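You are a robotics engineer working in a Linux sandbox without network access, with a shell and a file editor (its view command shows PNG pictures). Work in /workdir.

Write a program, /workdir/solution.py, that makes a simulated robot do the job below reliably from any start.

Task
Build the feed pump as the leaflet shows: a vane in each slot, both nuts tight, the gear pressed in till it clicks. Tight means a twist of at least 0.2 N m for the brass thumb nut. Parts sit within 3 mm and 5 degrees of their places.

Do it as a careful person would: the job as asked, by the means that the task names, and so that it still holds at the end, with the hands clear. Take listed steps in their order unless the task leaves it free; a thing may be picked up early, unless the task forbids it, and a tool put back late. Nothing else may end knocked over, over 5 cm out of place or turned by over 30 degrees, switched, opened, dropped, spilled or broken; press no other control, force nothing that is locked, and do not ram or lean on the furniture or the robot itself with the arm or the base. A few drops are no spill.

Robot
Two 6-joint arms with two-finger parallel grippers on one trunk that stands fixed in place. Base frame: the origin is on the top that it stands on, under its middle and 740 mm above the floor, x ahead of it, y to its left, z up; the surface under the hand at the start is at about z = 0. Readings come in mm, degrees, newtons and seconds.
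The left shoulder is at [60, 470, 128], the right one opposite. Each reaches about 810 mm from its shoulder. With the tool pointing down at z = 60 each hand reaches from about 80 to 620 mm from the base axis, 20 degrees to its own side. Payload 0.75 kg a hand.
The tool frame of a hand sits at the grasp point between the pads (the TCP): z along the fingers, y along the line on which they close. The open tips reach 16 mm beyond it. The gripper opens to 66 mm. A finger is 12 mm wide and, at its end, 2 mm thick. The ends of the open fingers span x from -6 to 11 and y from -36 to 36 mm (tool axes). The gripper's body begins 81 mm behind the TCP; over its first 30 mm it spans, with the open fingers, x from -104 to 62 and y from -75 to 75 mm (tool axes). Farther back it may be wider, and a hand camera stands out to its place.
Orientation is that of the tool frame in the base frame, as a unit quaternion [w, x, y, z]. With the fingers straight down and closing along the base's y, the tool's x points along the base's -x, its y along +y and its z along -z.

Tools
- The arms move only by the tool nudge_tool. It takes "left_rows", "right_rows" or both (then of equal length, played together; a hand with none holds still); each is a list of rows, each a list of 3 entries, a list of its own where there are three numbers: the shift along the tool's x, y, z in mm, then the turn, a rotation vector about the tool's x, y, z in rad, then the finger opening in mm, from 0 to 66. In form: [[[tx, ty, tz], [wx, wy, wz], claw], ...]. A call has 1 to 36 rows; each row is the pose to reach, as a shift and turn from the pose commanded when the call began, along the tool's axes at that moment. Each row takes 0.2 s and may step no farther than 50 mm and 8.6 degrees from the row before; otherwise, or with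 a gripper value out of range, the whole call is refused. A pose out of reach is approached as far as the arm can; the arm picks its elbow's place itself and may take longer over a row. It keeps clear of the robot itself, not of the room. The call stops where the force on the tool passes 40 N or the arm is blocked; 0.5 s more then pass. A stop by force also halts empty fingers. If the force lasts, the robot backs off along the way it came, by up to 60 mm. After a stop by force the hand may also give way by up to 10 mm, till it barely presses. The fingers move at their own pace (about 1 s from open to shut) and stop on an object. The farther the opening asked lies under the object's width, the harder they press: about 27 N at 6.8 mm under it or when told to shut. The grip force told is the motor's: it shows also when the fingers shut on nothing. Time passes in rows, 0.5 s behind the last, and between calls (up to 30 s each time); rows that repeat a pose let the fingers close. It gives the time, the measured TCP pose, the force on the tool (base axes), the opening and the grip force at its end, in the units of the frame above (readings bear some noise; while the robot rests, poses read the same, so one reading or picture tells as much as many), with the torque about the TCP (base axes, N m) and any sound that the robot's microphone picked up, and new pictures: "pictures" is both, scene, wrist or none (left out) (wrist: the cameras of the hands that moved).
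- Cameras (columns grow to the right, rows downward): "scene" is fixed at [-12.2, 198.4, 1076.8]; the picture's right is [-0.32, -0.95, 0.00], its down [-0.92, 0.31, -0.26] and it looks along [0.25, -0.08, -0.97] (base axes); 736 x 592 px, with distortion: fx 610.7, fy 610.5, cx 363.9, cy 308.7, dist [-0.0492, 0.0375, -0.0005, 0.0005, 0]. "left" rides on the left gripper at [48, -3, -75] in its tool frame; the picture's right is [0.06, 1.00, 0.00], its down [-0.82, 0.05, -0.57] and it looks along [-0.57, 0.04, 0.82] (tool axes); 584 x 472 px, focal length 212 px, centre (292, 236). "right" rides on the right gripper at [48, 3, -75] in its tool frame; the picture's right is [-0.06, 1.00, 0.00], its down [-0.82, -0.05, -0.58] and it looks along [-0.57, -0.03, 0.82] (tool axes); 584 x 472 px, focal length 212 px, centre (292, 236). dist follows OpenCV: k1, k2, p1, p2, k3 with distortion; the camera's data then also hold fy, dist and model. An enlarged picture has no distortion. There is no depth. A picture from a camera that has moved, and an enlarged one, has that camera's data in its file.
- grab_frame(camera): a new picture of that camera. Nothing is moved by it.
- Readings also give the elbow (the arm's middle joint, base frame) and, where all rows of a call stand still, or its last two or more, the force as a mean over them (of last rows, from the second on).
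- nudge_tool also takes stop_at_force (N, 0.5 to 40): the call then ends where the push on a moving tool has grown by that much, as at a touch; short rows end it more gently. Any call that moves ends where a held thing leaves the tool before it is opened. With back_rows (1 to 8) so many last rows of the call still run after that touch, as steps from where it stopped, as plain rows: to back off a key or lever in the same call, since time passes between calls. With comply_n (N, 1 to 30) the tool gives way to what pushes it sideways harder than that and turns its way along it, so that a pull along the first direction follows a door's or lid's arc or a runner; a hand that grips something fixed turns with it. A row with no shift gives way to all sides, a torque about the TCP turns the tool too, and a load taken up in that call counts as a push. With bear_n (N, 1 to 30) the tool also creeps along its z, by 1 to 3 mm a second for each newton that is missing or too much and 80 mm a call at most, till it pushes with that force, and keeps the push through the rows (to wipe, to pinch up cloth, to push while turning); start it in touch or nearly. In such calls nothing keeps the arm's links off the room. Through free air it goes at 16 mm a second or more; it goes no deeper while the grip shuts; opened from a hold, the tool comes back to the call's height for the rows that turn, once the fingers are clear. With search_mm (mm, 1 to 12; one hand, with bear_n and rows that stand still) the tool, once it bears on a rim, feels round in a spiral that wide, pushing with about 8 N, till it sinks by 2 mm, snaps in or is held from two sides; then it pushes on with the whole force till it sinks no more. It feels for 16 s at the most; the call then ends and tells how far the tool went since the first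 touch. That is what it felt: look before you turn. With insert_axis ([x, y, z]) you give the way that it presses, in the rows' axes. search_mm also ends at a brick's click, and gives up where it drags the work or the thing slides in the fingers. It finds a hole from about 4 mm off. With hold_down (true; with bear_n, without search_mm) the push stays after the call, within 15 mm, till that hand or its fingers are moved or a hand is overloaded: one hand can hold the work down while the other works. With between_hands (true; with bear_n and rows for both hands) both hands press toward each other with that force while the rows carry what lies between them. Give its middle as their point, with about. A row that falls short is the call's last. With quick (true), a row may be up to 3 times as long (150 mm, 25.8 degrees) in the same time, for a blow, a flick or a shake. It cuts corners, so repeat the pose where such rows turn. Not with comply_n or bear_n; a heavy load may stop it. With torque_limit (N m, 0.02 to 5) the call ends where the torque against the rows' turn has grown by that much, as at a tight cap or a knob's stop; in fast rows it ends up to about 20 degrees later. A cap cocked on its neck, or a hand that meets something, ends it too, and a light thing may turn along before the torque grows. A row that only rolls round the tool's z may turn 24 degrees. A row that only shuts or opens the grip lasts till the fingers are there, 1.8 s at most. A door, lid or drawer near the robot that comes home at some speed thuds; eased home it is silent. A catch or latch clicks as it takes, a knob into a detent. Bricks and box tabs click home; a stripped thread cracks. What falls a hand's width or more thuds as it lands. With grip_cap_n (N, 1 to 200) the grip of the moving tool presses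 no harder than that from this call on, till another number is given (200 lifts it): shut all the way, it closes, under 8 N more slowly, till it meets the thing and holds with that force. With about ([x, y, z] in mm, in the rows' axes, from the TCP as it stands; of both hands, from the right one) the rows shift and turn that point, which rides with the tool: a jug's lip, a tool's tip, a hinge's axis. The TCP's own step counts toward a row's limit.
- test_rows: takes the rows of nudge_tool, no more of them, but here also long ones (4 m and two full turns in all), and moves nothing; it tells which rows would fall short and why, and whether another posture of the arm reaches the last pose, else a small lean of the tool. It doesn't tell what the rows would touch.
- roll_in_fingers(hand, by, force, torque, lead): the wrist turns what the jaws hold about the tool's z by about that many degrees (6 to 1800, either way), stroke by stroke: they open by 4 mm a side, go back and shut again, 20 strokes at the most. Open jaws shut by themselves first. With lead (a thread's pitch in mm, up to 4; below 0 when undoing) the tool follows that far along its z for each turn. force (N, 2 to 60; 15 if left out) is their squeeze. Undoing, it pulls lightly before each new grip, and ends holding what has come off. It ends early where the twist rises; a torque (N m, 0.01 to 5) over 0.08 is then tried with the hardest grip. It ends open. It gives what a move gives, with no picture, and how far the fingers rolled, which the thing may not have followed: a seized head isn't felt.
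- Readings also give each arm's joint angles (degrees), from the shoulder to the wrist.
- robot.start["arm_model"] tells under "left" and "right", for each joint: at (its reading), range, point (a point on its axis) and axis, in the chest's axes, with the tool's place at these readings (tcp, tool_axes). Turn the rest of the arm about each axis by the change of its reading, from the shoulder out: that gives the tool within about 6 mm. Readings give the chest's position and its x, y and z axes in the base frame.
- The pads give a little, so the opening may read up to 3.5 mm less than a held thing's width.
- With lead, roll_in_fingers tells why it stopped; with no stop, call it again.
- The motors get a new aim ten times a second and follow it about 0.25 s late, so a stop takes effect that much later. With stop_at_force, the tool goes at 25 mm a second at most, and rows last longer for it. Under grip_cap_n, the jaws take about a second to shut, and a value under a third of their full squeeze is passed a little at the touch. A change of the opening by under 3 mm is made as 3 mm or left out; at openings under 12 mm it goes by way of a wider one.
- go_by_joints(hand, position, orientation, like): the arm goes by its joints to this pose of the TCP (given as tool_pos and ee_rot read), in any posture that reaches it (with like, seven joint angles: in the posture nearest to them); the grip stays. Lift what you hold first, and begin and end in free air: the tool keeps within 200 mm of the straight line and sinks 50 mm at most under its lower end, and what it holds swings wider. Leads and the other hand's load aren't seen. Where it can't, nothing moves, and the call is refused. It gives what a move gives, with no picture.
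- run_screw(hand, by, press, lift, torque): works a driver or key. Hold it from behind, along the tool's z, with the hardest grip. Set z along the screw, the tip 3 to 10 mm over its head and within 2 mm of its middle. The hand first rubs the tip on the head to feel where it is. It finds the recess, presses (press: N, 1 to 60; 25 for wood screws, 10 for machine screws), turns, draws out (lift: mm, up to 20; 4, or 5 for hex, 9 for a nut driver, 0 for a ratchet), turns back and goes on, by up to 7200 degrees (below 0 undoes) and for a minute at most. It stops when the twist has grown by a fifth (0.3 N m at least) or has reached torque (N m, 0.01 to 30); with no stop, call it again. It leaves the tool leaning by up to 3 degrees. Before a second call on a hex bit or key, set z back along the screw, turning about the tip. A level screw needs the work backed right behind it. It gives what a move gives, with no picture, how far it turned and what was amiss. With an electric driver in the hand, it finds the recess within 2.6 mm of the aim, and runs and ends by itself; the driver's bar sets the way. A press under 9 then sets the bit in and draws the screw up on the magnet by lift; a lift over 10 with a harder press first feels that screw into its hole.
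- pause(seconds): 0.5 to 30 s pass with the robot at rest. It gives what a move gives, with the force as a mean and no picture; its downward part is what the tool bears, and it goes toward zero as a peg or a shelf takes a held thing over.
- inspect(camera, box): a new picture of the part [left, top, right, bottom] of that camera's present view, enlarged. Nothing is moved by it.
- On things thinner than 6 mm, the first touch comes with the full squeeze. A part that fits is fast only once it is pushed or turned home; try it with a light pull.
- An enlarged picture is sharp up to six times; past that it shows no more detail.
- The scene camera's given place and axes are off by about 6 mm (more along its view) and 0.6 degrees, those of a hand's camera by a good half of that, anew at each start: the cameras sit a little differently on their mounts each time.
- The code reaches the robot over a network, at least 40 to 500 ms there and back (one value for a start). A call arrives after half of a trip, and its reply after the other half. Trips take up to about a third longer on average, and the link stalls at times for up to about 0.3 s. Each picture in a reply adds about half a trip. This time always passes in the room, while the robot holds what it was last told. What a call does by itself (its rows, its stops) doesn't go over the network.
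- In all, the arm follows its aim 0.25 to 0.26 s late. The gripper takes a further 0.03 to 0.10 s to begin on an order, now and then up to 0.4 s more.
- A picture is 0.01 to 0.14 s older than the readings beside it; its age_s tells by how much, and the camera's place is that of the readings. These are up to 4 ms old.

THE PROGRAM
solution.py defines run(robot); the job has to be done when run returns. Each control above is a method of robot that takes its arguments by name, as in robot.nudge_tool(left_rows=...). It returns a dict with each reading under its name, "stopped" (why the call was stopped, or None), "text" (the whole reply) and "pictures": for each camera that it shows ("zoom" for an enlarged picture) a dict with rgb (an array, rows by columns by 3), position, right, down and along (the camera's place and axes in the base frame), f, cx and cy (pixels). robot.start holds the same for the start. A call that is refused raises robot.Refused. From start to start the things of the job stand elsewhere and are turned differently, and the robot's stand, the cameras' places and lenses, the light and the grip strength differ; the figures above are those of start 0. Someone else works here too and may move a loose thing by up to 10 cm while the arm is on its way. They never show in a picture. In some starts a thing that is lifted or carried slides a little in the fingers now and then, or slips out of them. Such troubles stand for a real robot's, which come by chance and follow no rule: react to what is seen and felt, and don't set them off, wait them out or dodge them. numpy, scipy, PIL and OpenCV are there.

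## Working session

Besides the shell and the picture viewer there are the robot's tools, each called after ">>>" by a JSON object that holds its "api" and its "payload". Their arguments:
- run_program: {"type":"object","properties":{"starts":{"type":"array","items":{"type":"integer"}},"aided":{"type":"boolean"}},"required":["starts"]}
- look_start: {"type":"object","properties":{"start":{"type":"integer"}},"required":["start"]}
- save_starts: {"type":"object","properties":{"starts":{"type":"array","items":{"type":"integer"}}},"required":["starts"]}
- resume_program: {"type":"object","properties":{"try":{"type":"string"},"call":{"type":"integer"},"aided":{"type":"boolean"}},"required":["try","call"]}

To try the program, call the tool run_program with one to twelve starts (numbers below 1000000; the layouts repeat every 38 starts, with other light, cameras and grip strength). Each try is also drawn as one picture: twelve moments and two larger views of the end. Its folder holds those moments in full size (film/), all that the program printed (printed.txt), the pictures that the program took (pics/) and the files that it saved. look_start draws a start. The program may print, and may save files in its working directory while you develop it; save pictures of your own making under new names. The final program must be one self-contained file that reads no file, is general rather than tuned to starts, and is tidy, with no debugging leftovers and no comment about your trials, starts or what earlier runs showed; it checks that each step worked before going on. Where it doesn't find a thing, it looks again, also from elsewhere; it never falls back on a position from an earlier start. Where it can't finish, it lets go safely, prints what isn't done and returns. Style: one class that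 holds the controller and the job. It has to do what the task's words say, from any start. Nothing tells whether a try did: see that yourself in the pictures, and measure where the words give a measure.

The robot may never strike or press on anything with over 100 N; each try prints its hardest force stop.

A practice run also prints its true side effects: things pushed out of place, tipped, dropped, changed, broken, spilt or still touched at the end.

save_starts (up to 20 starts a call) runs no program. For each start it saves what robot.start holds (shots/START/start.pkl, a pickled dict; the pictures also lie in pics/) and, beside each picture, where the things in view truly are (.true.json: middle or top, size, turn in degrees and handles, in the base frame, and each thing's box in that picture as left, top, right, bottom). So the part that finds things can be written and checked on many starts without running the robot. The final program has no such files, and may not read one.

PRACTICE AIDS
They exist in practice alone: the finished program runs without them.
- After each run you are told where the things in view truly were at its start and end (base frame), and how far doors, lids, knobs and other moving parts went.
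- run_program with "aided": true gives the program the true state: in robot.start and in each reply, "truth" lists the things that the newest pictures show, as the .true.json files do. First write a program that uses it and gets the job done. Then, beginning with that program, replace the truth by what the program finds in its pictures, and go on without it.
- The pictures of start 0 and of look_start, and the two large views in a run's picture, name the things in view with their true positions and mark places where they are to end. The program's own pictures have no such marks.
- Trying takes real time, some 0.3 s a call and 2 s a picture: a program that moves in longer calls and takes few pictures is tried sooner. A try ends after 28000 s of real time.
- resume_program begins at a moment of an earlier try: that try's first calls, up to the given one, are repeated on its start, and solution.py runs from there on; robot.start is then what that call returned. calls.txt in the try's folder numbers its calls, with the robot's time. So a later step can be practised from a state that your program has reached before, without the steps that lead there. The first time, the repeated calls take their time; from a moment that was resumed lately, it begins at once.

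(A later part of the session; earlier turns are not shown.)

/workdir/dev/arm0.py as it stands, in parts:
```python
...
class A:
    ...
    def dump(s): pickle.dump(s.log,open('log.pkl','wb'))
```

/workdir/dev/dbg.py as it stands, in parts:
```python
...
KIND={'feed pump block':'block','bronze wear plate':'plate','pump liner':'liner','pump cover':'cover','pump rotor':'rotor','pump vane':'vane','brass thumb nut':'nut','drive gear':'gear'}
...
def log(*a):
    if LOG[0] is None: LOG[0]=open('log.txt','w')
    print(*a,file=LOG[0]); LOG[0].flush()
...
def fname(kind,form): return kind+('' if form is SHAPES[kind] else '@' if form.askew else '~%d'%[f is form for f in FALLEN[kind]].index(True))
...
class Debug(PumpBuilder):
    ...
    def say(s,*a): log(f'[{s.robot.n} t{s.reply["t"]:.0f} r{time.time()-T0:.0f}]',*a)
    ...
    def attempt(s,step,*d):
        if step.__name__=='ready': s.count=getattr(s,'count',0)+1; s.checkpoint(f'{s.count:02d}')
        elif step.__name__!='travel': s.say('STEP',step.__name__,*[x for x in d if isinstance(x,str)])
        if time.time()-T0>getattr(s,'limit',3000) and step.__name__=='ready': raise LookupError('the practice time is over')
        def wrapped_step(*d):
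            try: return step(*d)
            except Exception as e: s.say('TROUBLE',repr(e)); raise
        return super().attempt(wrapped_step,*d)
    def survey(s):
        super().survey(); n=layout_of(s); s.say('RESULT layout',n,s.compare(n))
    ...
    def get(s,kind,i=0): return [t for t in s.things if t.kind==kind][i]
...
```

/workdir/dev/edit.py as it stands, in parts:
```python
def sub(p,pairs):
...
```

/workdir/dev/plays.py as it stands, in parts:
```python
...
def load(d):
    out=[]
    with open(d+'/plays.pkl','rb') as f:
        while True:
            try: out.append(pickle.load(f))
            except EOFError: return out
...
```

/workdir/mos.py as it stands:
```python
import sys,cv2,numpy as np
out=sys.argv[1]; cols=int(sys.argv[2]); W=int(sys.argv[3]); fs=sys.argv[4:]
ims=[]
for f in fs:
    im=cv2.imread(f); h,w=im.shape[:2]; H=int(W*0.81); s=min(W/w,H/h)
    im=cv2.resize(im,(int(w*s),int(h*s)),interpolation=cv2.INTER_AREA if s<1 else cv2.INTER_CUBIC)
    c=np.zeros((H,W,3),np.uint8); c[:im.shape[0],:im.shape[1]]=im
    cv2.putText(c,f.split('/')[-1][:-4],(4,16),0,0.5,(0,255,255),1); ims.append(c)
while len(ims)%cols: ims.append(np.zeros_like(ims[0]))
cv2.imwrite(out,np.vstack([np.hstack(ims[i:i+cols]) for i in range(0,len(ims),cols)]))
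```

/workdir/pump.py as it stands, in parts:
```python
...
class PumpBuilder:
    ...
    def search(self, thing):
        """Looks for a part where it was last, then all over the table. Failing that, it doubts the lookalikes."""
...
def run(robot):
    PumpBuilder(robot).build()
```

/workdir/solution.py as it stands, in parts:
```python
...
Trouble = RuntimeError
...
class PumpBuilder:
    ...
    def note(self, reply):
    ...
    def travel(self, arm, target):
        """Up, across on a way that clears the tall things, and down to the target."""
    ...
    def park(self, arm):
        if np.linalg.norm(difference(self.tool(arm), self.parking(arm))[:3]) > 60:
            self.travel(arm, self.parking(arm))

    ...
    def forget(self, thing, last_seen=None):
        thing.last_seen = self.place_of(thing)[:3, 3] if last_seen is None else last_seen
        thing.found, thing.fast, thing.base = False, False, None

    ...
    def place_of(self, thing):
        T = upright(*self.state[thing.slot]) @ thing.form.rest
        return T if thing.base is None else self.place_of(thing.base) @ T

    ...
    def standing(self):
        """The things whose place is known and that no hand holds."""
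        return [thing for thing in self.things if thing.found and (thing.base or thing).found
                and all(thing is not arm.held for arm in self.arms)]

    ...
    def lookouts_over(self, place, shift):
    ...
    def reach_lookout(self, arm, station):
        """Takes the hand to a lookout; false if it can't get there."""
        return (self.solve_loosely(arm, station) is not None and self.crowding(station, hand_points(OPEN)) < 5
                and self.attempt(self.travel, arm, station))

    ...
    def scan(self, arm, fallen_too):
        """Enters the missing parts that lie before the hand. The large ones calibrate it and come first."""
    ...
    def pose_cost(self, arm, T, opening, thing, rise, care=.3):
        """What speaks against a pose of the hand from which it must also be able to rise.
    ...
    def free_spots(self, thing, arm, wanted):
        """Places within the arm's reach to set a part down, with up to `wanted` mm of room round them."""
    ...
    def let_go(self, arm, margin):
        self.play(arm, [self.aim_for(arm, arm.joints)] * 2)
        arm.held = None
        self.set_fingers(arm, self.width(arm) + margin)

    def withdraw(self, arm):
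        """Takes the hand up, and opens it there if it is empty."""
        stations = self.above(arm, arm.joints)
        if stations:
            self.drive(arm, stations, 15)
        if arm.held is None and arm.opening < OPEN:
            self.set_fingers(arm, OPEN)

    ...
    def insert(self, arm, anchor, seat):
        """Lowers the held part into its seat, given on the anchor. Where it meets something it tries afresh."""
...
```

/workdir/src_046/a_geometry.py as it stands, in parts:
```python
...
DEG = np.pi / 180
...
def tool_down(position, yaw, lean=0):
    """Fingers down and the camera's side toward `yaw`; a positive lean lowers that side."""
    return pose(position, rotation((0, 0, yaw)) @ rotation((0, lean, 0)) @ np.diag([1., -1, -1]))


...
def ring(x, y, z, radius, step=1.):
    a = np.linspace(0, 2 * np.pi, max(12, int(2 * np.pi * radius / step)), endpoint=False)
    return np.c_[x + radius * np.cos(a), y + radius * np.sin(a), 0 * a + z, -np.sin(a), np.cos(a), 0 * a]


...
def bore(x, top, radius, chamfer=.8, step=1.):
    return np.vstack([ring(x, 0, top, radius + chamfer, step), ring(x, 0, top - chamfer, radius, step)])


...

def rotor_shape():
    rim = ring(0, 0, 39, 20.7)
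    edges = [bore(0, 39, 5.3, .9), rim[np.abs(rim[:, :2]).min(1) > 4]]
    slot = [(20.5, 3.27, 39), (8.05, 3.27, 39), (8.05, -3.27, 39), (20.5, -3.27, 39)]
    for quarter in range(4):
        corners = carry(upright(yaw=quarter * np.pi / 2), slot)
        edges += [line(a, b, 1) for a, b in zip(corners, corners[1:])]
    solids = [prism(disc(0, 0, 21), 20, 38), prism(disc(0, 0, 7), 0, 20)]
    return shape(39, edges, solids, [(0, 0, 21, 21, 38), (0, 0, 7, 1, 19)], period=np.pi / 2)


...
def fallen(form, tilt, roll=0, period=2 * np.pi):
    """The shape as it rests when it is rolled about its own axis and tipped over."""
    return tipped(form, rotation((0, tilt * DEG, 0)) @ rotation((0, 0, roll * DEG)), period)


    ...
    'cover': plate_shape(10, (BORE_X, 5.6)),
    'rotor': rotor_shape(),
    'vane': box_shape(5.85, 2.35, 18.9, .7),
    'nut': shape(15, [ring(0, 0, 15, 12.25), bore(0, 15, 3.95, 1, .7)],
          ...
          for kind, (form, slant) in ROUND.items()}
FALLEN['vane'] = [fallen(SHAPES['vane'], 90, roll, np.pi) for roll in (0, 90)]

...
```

View /tmp/m.png

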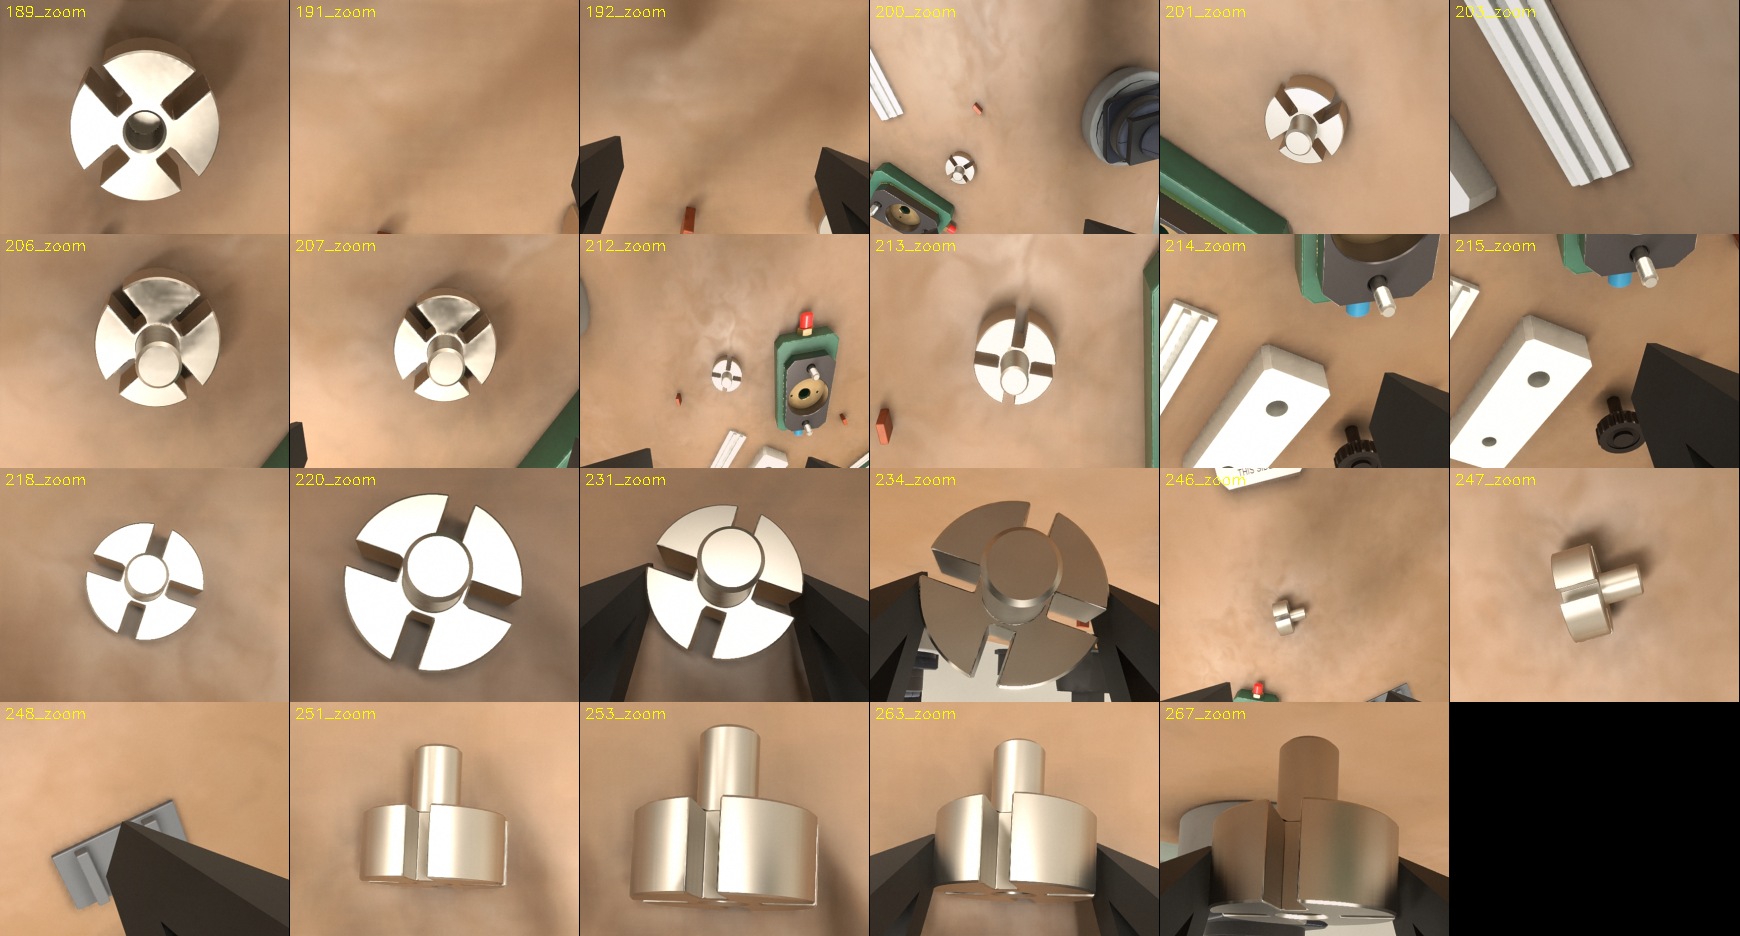

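```bash
cd /workdir && cat dev/t_ident.py; grep -h -E "ident .*(nut~2|rotor~2|gear~2)" runs/04[0-5]_*/log.txt /dev/null | grep -v "> None" | cut -c1-200 | head -40; grep -l -E "\-> (nut~2|rotor~2|gear~2)" runs/*/log.txt
```

```text
import glob,re,json,pickle,sys,os
sys.path.insert(0,'/workdir/dev')
from dbg import *
from multiprocessing import Pool
cv2.setNumThreads(1)
def one(d):
    out=[]; L=open(d+'/log.txt').read().split('\n'); lay=int(re.search(r'start(\d+)',d)[1])%38
    tr={KIND[t['name']]:t for f in glob.glob(f'/workdir/shots/{lay}/pics/*.true.json') for t in json.load(open(f))['things'] if KIND.get(t['name']) in('plate','liner','cover')}
    pics=sorted(glob.glob(d+'/pics/*_zoom.png'))[:70]; small=np.array([cv2.resize(cv2.imread(p),(40,32),interpolation=cv2.INTER_AREA) for p in pics],float)
    for l in L:
        if 'PLAN' in l: break
        m=re.search(r'ident (plate|liner|cover) -> (plate|liner|cover) #(\d+) .*seen (\S+) \[(.*)\]',l)
        if not m: continue
        p=np.array(m[5].split(),float); k,t=min(tr.items(),key=lambda kt:np.linalg.norm(p[:2]-kt[1]['centre'][:2]))
        if np.linalg.norm(p[:2]-t['centre'][:2])>40: continue
        o=cv2.resize(cv2.imread(glob.glob(f'{d}/f{int(m[3]):03d}_*')[0]),(40,32),interpolation=cv2.INTER_AREA)
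        e=np.abs(small-o).mean((1,2,3)); i=e.argmin()
        if e[i]>6: continue
        j=json.load(open(pics[i][:-3]+'json')); cam=pose(j['position'],np.array([j['right'],j['down'],j['along']]).T); cam[:3,:3]=rotation(rotation_vector(cam[:3,:3]))
        view=make_view(dict(j,rgb=cv2.imread(pics[i])[...,::-1]),cam); form=SHAPES[k]; z=12*(k=='plate')
        c=cast(view,np.array([292,236]),z+form.top)[0]; c[2]=z; spread=np.diag(np.r_[8,8,8,3*DEG,3*DEG,8*DEG]**2)
        ms=match_shape(view,form,c,(30,30),t['yaw']*DEG+np.arange(-4,5)*3*DEG,1.5,2)
        seen=pump.best_fit(view,form,[T for _,T in ms],spread,(5,2.5,1.2)).pose; fits=[]
        for kind in ('plate','liner','cover'):
            f=SHAPES[kind]; start=seen@upright(z=form.top-f.top)
            for r,T in enumerate([start,turned_round(start)][:1+(kind!='liner')]):
                x=pump.best_fit(view,f,[T],spread,(5,2.5,1.2,.8)); fits.append((kind,r,x.score,x.seen,x.core.mean() if len(x.core) else 0))
        out.append((os.path.basename(d),m[3],k,fits)); FITS.clear()
    return out
if __name__=='__main__':
    ds=[d for d in sorted(glob.glob('/workdir/runs/03[2-9]*')+glob.glob('/workdir/runs/02[6-9]*')) if os.path.exists(d+'/log.txt')]
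    R=sum(Pool(2).map(one,ds),[]); pickle.dump(R,open('/tmp/ident.pkl','wb')); print(len(R))
[177 t346 r281]   ident rotor -> rotor #97 ['rotor 0.84', 'rotor~0 0.18', 'rotor~1 0.20', 'rotor~2 0.18', 'nut 0.25', 'nut~0 0.29', 'nut~1 0.45', 'nut~2 0.21', 'gear 0.12', 'gear~0 0.16', 'gear~1 0.40
[707 t1499 r1509]   ident gear -> gear~0 #201 ['rotor 0.20', 'rotor~0 0.18', 'rotor~1 0.21', 'rotor~2 0.13', 'nut 0.17', 'nut~0 0.22', 'nut~1 0.20', 'nut~2 0.14', 'gear 0.12', 'gear~0 0.62', 'gear~1 0
[708 t1499 r1511]   ident gear -> gear~0 #202 ['rotor 0.23', 'rotor~0 0.20', 'rotor~1 0.20', 'rotor~2 0.13', 'nut 0.20', 'nut~0 0.24', 'nut~1 0.29', 'nut~2 0.18', 'gear 0.13', 'gear~0 0.68', 'gear~1 0
[709 t1499 r1512]   ident gear -> gear~0 #203 ['rotor 0.20', 'rotor~0 0.18', 'rotor~1 0.14', 'rotor~2 0.10', 'nut 0.15', 'nut~0 0.21', 'nut~1 0.21', 'nut~2 0.13', 'gear 0.12', 'gear~0 0.68', 'gear~1 0
[710 t1499 r1514]   ident gear -> gear #204 ['rotor 0.13', 'rotor~0 0.13', 'rotor~1 0.21', 'rotor~2 0.21', 'nut 0.20', 'nut~0 0.27', 'nut~1 0.34', 'nut~2 0.28', 'gear 0.65', 'gear~0 0.19', 'gear~1 0.3
[719 t1526 r1532]   ident gear -> gear #209 ['rotor 0.14', 'rotor~0 0.18', 'rotor~1 0.22', 'rotor~2 0.21', 'nut 0.19', 'nut~0 0.25', 'nut~1 0.39', 'nut~2 0.27', 'gear 0.63', 'gear~0 0.18', 'gear~1 0.2
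[721 t1526 r1536]   ident gear -> gear~0 #211 ['rotor 0.13', 'rotor~0 0.50', 'rotor~1 0.19', 'rotor~2 0.13', 'nut 0.08', 'nut~0 0.08', 'nut~1 0.13', 'nut~2 0.06', 'gear 0.10', 'gear~0 0.52', 'gear~1 0
[722 t1526 r1537]   ident gear -> gear~0 #212 ['rotor 0.19', 'rotor~0 0.14', 'rotor~1 0.19', 'rotor~2 0.13', 'nut 0.10', 'nut~0 0.13', 'nut~1 0.27', 'nut~2 0.14', 'gear 0.16', 'gear~0 0.56', 'gear~1 0
[169 t310 r265]   ident rotor -> rotor~0 #94 ['rotor 0.13', 'rotor~0 0.56', 'rotor~1 0.14', 'rotor~2 0.17', 'nut 0.21', 'nut~0 0.19', 'nut~1 0.26', 'nut~2 0.12', 'gear 0.17', 'gear~0 0.17', 'gear~1 0.
[170 t310 r266]   ident rotor -> gear~0 #95 ['rotor 0.25', 'rotor~0 0.21', 'rotor~1 0.21', 'rotor~2 0.12', 'nut 0.20', 'nut~0 0.25', 'nut~1 0.24', 'nut~2 0.15', 'gear 0.16', 'gear~0 0.69', 'gear~1 0.2
[172 t310 r269]   ident rotor -> nut~1 #97 ['rotor 0.11', 'rotor~0 0.22', 'rotor~1 0.16', 'rotor~2 0.13', 'nut 0.07', 'nut~0 0.16', 'nut~1 0.52', 'nut~2 0.11', 'gear 0.13', 'gear~0 0.12', 'gear~1 0.19
[199 t369 r307]   ident rotor -> rotor #103 ['rotor 0.86', 'rotor~0 0.22', 'rotor~1 0.30', 'rotor~2 0.18', 'nut 0.30', 'nut~0 0.20', 'nut~1 0.23', 'nut~2 0.24', 'gear 0.16', 'gear~0 0.18', 'gear~1 0.2
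[522 t980 r921]   ident nut -> nut #199 ['rotor 0.13', 'rotor~0 0.11', 'rotor~1 0.13', 'rotor~2 0.15', 'nut 0.86', 'nut~0 0.26', 'nut~1 0.23', 'nut~2 0.46', 'gear 0.24', 'gear~0 0.19', 'gear~1 0.13', 
[523 t980 r923]   ident nut -> rotor~1 #200 ['rotor 0.13', 'rotor~0 0.09', 'rotor~1 0.53', 'rotor~2 0.14', 'nut 0.11', 'nut~0 0.11', 'nut~1 0.52', 'nut~2 0.10', 'gear 0.09', 'gear~0 0.15', 'gear~1 0.5
[167 t277 r254]   ident rotor -> rotor #89 ['rotor 0.81', 'rotor~0 0.27', 'rotor~1 0.19', 'rotor~2 0.14', 'nut 0.22', 'nut~0 0.22', 'nut~1 0.23', 'nut~2 0.16', 'gear 0.10', 'gear~0 0.21', 'gear~1 0.40
[713 t1204 r1230]   ident gear -> gear #210 ['rotor 0.12', 'rotor~0 0.17', 'rotor~1 0.25', 'rotor~2 0.20', 'nut 0.20', 'nut~0 0.26', 'nut~1 0.22', 'nut~2 0.33', 'gear 0.63', 'gear~0 0.12', 'gear~1 0.2
[170 t318 r267]   ident rotor -> rotor #87 ['rotor 0.79', 'rotor~0 0.25', 'rotor~1 0.21', 'rotor~2 0.13', 'nut 0.17', 'nut~0 0.33', 'nut~1 0.28', 'nut~2 0.20', 'gear 0.16', 'gear~0 0.17', 'gear~1 0.27
[475 t870 r825]   ident nut -> nut #179 ['rotor 0.13', 'rotor~0 0.12', 'rotor~1 0.15', 'rotor~2 0.17', 'nut 0.63', 'nut~0 0.55', 'nut~1 0.19', 'nut~2 0.41', 'gear 0.43', 'gear~0 0.20', 'gear~1 0.19', 
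[476 t870 r827]   ident nut -> gear~0 #180 ['rotor 0.25', 'rotor~0 0.20', 'rotor~1 0.15', 'rotor~2 0.15', 'nut 0.24', 'nut~0 0.28', 'nut~1 0.28', 'nut~2 0.22', 'gear 0.22', 'gear~0 0.70', 'gear~1 0.20
[600 t1133 r1142]   ident gear -> gear #207 ['rotor 0.14', 'rotor~0 0.20', 'rotor~1 0.21', 'rotor~2 0.23', 'nut 0.19', 'nut~0 0.27', 'nut~1 0.32', 'nut~2 0.28', 'gear 0.65', 'gear~0 0.19', 'gear~1 0.2
[517 t913 r848]   ident nut -> nut #185 ['rotor 0.10', 'rotor~0 0.13', 'rotor~1 0.07', 'rotor~2 0.13', 'nut 0.62', 'nut~0 0.56', 'nut~1 0.25', 'nut~2 0.43', 'gear 0.42', 'gear~0 0.18', 'gear~1 0.17', 
[646 t1165 r1156]   ident gear -> gear #214 ['rotor 0.15', 'rotor~0 0.16', 'rotor~1 0.16', 'rotor~2 0.19', 'nut 0.18', 'nut~0 0.19', 'nut~1 0.30', 'nut~2 0.28', 'gear 0.58', 'gear~0 0.18', 'gear~1 0.3
[647 t1165 r1158]   ident gear -> gear~0 #215 ['rotor 0.15', 'rotor~0 0.15', 'rotor~1 0.17', 'rotor~2 0.09', 'nut 0.12', 'nut~0 0.15', 'nut~1 0.11', 'nut~2 0.06', 'gear 0.09', 'gear~0 0.61', 'gear~1 0
[167 t274 r252]   ident rotor -> rotor #96 ['rotor 0.75', 'rotor~0 0.40', 'rotor~1 0.15', 'rotor~2 0.19', 'nut 0.21', 'nut~0 0.31', 'nut~1 0.39', 'nut~2 0.21', 'gear 0.21', 'gear~0 0.39', 'gear~1 0.24
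[168 t274 r253]   ident rotor -> nut~0 #97 ['rotor 0.20', 'rotor~0 0.29', 'rotor~1 0.23', 'rotor~2 0.15', 'nut 0.19', 'nut~0 0.67', 'nut~1 0.15', 'nut~2 0.13', 'gear 0.14', 'gear~0 0.21', 'gear~1 0.19
[169 t274 r255]   ident rotor -> nut~1 #98 ['rotor 0.13', 'rotor~0 0.19', 'rotor~1 0.58', 'rotor~2 0.09', 'nut 0.14', 'nut~0 0.15', 'nut~1 0.64', 'nut~2 0.10', 'gear 0.13', 'gear~0 0.09', 'gear~1 0.49
[507 t827 r777]   ident nut -> nut~0 #196 ['rotor 0.16', 'rotor~0 0.29', 'rotor~1 0.19', 'rotor~2 0.16', 'nut 0.19', 'nut~0 0.63', 'nut~1 0.14', 'nut~2 0.12', 'gear 0.12', 'gear~0 0.15', 'gear~1 0.14'
[508 t827 r779]   ident nut -> nut #197 ['rotor 0.10', 'rotor~0 0.15', 'rotor~1 0.16', 'rotor~2 0.14', 'nut 0.68', 'nut~0 0.58', 'nut~1 0.25', 'nut~2 0.42', 'gear 0.44', 'gear~0 0.18', 'gear~1 0.14', 
[678 t1277 r1252]   ident gear -> gear~0 #207 ['rotor 0.20', 'rotor~0 0.19', 'rotor~1 0.21', 'rotor~2 0.12', 'nut 0.17', 'nut~0 0.18', 'nut~1 0.19', 'nut~2 0.18', 'gear 0.13', 'gear~0 0.58', 'gear~1 0
[679 t1277 r1254]   ident gear -> gear~0 #208 ['rotor 0.16', 'rotor~0 0.26', 'rotor~1 0.21', 'rotor~2 0.14', 'nut 0.19', 'nut~0 0.26', 'nut~1 0.25', 'nut~2 0.17', 'gear 0.15', 'gear~0 0.61', 'gear~1 0
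[680 t1277 r1256]   ident gear -> gear #209 ['rotor 0.15', 'rotor~0 0.12', 'rotor~1 0.20', 'rotor~2 0.22', 'nut 0.19', 'nut~0 0.33', 'nut~1 0.22', 'nut~2 0.32', 'gear 0.61', 'gear~0 0.19', 'gear~1 0.2
[693 t1319 r1290]   ident gear -> gear #215 ['rotor 0.13', 'rotor~0 0.20', 'rotor~1 0.16', 'rotor~2 0.19', 'nut 0.27', 'nut~0 0.29', 'nut~1 0.38', 'nut~2 0.28', 'gear 0.63', 'gear~0 0.21', 'gear~1 0.2
[526 t891 r880]   ident nut -> nut #176 ['rotor 0.10', 'rotor~0 0.14', 'rotor~1 0.13', 'rotor~2 0.14', 'nut 0.67', 'nut~0 0.56', 'nut~1 0.21', 'nut~2 0.41', 'gear 0.43', 'gear~0 0.19', 'gear~1 0.14', 
[527 t891 r882]   ident nut -> nut~0 #177 ['rotor 0.19', 'rotor~0 0.24', 'rotor~1 0.27', 'rotor~2 0.14', 'nut 0.15', 'nut~0 0.72', 'nut~1 0.24', 'nut~2 0.16', 'gear 0.15', 'gear~0 0.13', 'gear~1 0.26'
[712 t1240 r1299]   ident gear -> gear #207 ['rotor 0.15', 'rotor~0 0.18', 'rotor~1 0.21', 'rotor~2 0.20', 'nut 0.18', 'nut~0 0.27', 'nut~1 0.24', 'nut~2 0.26', 'gear 0.64', 'gear~0 0.18', 'gear~1 0.3
[652 t1105 r1272]   ident gear -> gear~2 #194 ['rotor 0.15', 'rotor~0 0.18', 'rotor~1 0.26', 'rotor~2 0.21', 'nut 0.25', 'nut~0 0.25', 'nut~1 0.36', 'nut~2 0.21', 'gear 0.29', 'gear~0 0.20', 'gear~1 0
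[685 t1180 r1330]   ident gear -> gear~0 #203 ['rotor 0.17', 'rotor~0 0.29', 'rotor~1 0.22', 'rotor~2 0.14', 'nut 0.23', 'nut~0 0.31', 'nut~1 0.24', 'nut~2 0.19', 'gear 0.21', 'gear~0 0.71', 'gear~1 0
[686 t1180 r1332]   ident gear -> gear~1 #204 ['rotor 0.19', 'rotor~0 0.20', 'rotor~1 0.20', 'rotor~2 0.18', 'nut 0.28', 'nut~0 0.35', 'nut~1 0.48', 'nut~2 0.25', 'gear 0.20', 'gear~0 0.30', 'gear~1 0
[687 t1180 r1333]   ident gear -> gear~0 #205 ['rotor 0.14', 'rotor~0 0.23', 'rotor~1 0.19', 'rotor~2 0.17', 'nut 0.20', 'nut~0 0.27', 'nut~1 0.37', 'nut~2 0.17', 'gear 0.18', 'gear~0 0.54', 'gear~1 0
[716 t1244 r1373]   ident gear -> gear #211 ['rotor 0.16', 'rotor~0 0.18', 'rotor~1 0.16', 'rotor~2 0.14', 'nut 0.21', 'nut~0 0.26', 'nut~1 0.23', 'nut~2 0.34', 'gear 0.64', 'gear~0 0.17', 'gear~1 0.3
runs/036_start85/log.txt
runs/043_start182/log.txt
runs/043_start183/log.txt
runs/043_start198/log.txt
```

```bash
cd /workdir && python - <<'E'
import glob,re,subprocess
fs=[]
for L in sorted(glob.glob('/workdir/runs/04[0-5]_*/log.txt')):
    d=L[:-8]; planned=False
    for l in open(L):
        planned|='PLAN' in l
        m=re.search(r'ident \w+ -> (nut|nut~2) #(\d+) (.*)',l)
        if m and planned:
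            s=re.search(r"'nut (\S+?)[/']",m[3]); 
            f=glob.glob(f'{d}/f{int(m[2]):03d}_*')
            print(len(fs),d[-14:],m[1],m[2],re.findall(r"'(nut\S* [\d.]+)",m[3]))
            fs+=f
subprocess.run(['python','/workdir/mos.py','/tmp/m.png','6','290']+fs[:30])
E
```

```text
0 s/042_start159 nut 199 ['nut 0.86', 'nut~0 0.26', 'nut~1 0.23', 'nut~2 0.46']
1 s/042_start167 nut 179 ['nut 0.63', 'nut~0 0.55', 'nut~1 0.19', 'nut~2 0.41']
2 s/042_start174 nut 185 ['nut 0.62', 'nut~0 0.56', 'nut~1 0.25', 'nut~2 0.43']
3 s/042_start176 nut 197 ['nut 0.68', 'nut~0 0.58', 'nut~1 0.25', 'nut~2 0.42']
4 s/043_start181 nut 176 ['nut 0.67', 'nut~0 0.56', 'nut~1 0.21', 'nut~2 0.41']
5 s/043_start183 nut 210 ['nut 0.65', 'nut~0 0.52', 'nut~1 0.24', 'nut~2 0.41']
6 s/043_start183 nut 237 ['nut 0.61', 'nut~0 0.52', 'nut~1 0.28', 'nut~2 0.41']
7 s/043_start196 nut 172 ['nut 0.75', 'nut~0 0.45', 'nut~1 0.30', 'nut~2 0.42']
8 s/043_start196 nut 184 ['nut 0.75', 'nut~0 0.61', 'nut~1 0.40', 'nut~2 0.47']
9 s/043_start196 nut 210 ['nut 0.65', 'nut~0 0.28', 'nut~1 0.26', 'nut~2 0.48']
10 s/043_start198 nut~2 184 ['nut 0.45', 'nut~0 0.29', 'nut~1 0.31', 'nut~2 0.59']
11 s/043_start198 nut 196 ['nut 0.77', 'nut~0 0.45', 'nut~1 0.28', 'nut~2 0.41']
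12 s/043_start198 nut 199 ['nut 0.76', 'nut~0 0.43', 'nut~1 0.30', 'nut~2 0.40']
13 s/043_start199 nut 180 ['nut 0.82', 'nut~0 0.28', 'nut~1 0.32', 'nut~2 0.49']
14 s/043_start199 nut 192 ['nut 0.63', 'nut~0 0.38', 'nut~1 0.51', 'nut~2 0.58']
15 s/043_start200 nut 171 ['nut 0.84', 'nut~0 0.55', 'nut~1 0.22', 'nut~2 0.43']
```

View /tmp/m.png

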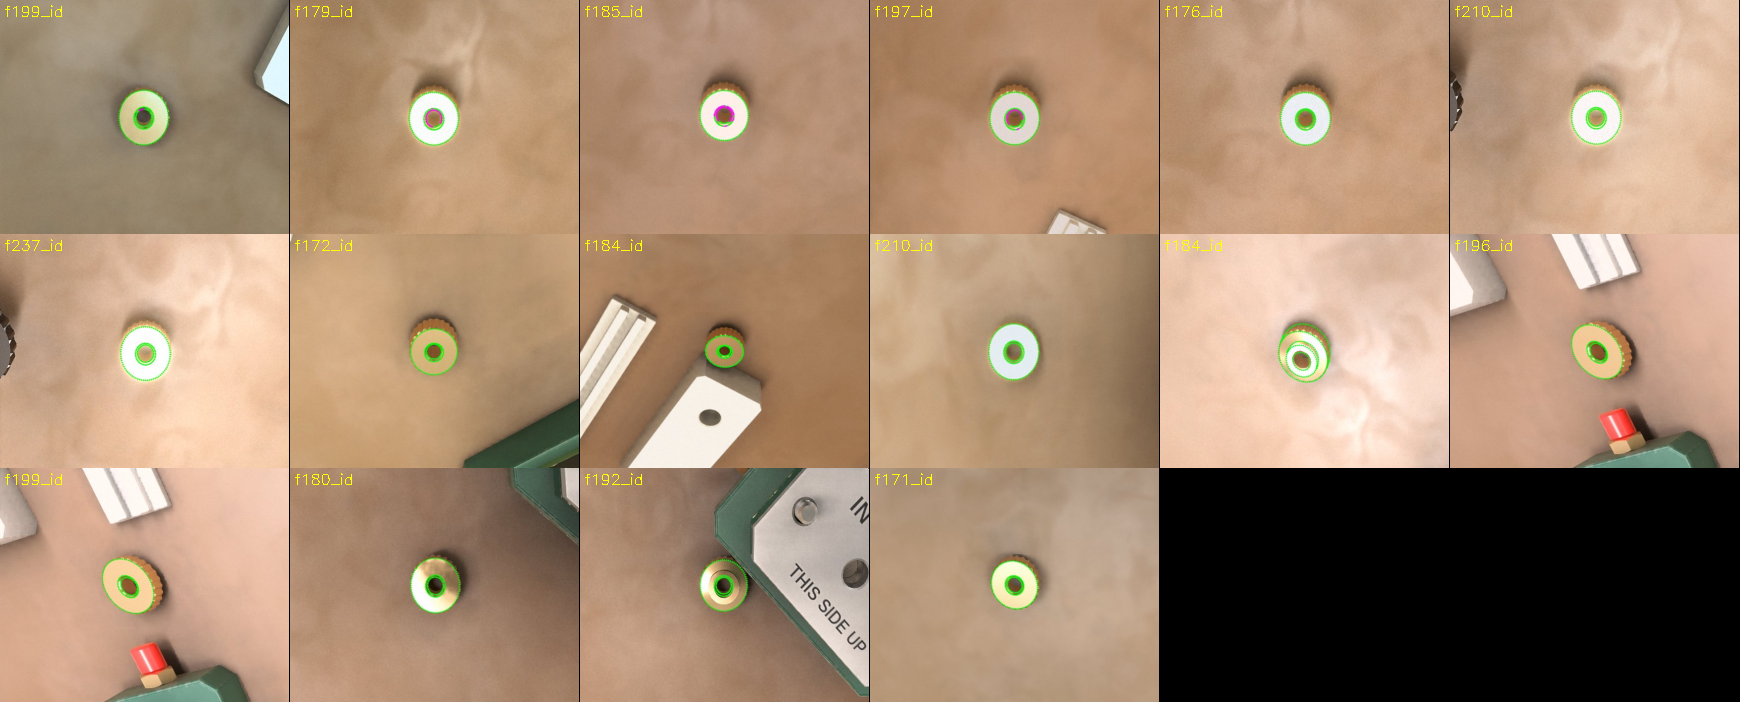

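```bash
cd /workdir && cat > dev/mk_flip.py <<'E'
"""collect identify pictures of small round parts with the program's verdict"""
import glob,re,json,pickle,os,cv2,numpy as np
out=[]
for L in sorted(glob.glob('/workdir/runs/036_*/log.txt')+glob.glob('/workdir/runs/04[0-5]_*/log.txt')):
    d=L[:-8]
    if not os.path.exists(d+'/calls.txt'): continue
    ins=[int(l.split()[0]) for l in open(d+'/calls.txt') if l.split()[-1]=='inspect']
    pics=sorted(glob.glob(d+'/pics/*_zoom.png'))
    if len(pics)!=len(ins): print('skip',d,len(pics),len(ins)); continue
    at=dict(zip(ins,pics)); planned=False
    for l in open(L):
        planned|='PLAN' in l
        m=re.search(r'\[(\d+) .*ident \w+ -> ((?:nut|rotor|gear)\S*) #(\d+) (.*)',l)
        if m and planned and int(m[1]) in at: out.append((at[int(m[1])],m[2]))
pickle.dump(out,open('/tmp/flip.pkl','wb')); print(len(out))
from collections import Counter; print(Counter(k for _,k in out))
E
python dev/mk_flip.py; python - <<'E'
import pickle,subprocess
o=pickle.load(open('/tmp/flip.pkl','rb'))
s=[(p,k) for p,k in o if k.endswith('~2')]
print(s)
subprocess.run(['python','/workdir/mos.py','/tmp/m.png','4','400']+[p for p,k in s][:12])
E
```

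```text
skip /workdir/runs/041_start115 3 146
skip /workdir/runs/044_start206 123 172
skip /workdir/runs/045_start198 61 225
608
Counter({'nut~1': 132, 'nut~0': 111, 'gear~1': 102, 'gear~0': 95, 'rotor~0': 57, 'gear': 42, 'rotor~1': 31, 'nut': 20, 'rotor': 14, 'nut~2': 2, 'gear~2': 1, 'rotor~2': 1})
[('/workdir/runs/036_start85/pics/483_zoom.png', 'nut~2'), ('/workdir/runs/043_start182/pics/708_zoom.png', 'gear~2'), ('/workdir/runs/043_start183/pics/216_zoom.png', 'rotor~2'), ('/workdir/runs/043_start198/pics/1157_zoom.png', 'nut~2')]
```

```bash
cd /workdir && python - <<'E'
import sys; sys.path.insert(0,'dev')
from edit import sub
sub('src/a_geometry.py',[
("""def rotor_shape():
    rim = ring(0, 0, 39, 20.7)
    edges = [bore(0, 39, 5.3, .9), rim[np.abs(rim[:, :2]).min(1) > 4]]
    slot = [(20.5, 3.27, 39), (8.05, 3.27, 39), (8.05, -3.27, 39), (20.5, -3.27, 39)]
""","""def rotor_shape(face, middle):
    \"\"\"The rotor as seen on its slotted face at this height, with these edges in the middle.\"\"\"
    rim = ring(0, 0, face, 20.7)
    edges = [middle, rim[np.abs(rim[:, :2]).min(1) > 4]]
    slot = [(20.5, 3.27, face), (8.05, 3.27, face), (8.05, -3.27, face), (20.5, -3.27, face)]
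"""),
("    'rotor': rotor_shape(),\n","    'rotor': rotor_shape(39, bore(0, 39, 5.3, .9)),\n"),
("FALLEN['vane'] = ","FALLEN['rotor'][2] = fallen(rotor_shape(20, ring(0, 0, 0, 6.5)), 180, period=np.pi / 2)\nFALLEN['vane'] = "),
])
E
bash dev/build.sh
cat > dev/exp_toss.py <<'E'
import sys; sys.path.insert(0,'/workdir/dev')
from dbg import *
class Tosser(Debug):
    """Practice only: collects pictures of fallen parts."""
    def where(s,kind,near):
        s.robot.grab_frame(camera='scene')
        c=[t for t in s.robot.truth or [] if KIND.get(t['name'])==kind]
        others=[s.place_of(t)[:2,3] for t in s.standing() if t.kind==kind]
        c=[t for t in c if all(np.linalg.norm(o-t['centre'][:2])>20 for o in others)]
        if not c: return near,None
        t=min(c,key=lambda t:np.linalg.norm(near[:2]-t['centre'][:2])); return np.array(t['centre'],float),t
    def toss(s,thing):
        s.costs={}; rng=s.rng
        picks=s.picks(thing,s.place_of(thing))
        if not picks: s.forget(thing); raise Trouble('no pick')
        good=[p for p in picks if p.cost<picks[0].cost+5]
        pick=good[rng.integers(len(good))]; arm=pick.arm
        s.pick(thing,pick)
        spots=s.free_spots(thing,arm,110)[:4]; spot=spots[rng.integers(len(spots))]
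        Ts=[tool_down(spot+(0,0,rng.uniform(55,130)),rng.uniform(0,6.28),rng.uniform(-40,45)*DEG) for _ in range(30)]
        Ts=[T for T in Ts if s.pose_cost(arm,T,60,thing,25)<12]
        if not Ts: raise Trouble('no toss')
        s.travel(arm,Ts[0]); s.let_go(arm,12); s.forget(thing,spot); s.withdraw(arm); s.park(arm)
        near,t=s.where(thing.kind,spot); s.say('TOSSED',thing.kind,t and (t['centre'],t['tilt']))
        s.look(thing,near)
    def look(s,thing,near):
        for shift in (1,-1,0):
            for arm,st in s.lookouts_over(near+np.r_[s.rng.normal(0,35,2),0],shift)[:1]:
                if s.reach_lookout(arm,st):
                    s.forget(thing,near); s.scan(arm,True); s.say('LOOKED',thing.found and fname(thing.kind,thing.form))
def run(robot):
    b=Tosser(robot); b.rng=np.random.default_rng(int(abs(robot.start['left_tool_pos'][0]*1000)))
    try:
        b.note(b.reply); b.survey(); fails=Counter()
        while time.time()-T0<1700:
            c=[t for t in b.things if t.kind in('nut','gear','rotor') and fails[id(t)]<3]
            if not c: break
            t=c[b.rng.integers(len(c))]
            try:
                b.attempt(b.ready)
                if not t.found: b.look(t,b.where(t.kind,t.last_seen)[0])
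                if not t.found or not b.attempt(b.toss,t): fails[id(t)]+=1
            except LookupError: break
    except Exception: log(traceback.format_exc()); raise
    b.say('END')
E
python dev/names.py pump dbg | grep -v -E "top|unused local"; cp dev/exp_toss.py solution.py
```

```text
(no output)
```

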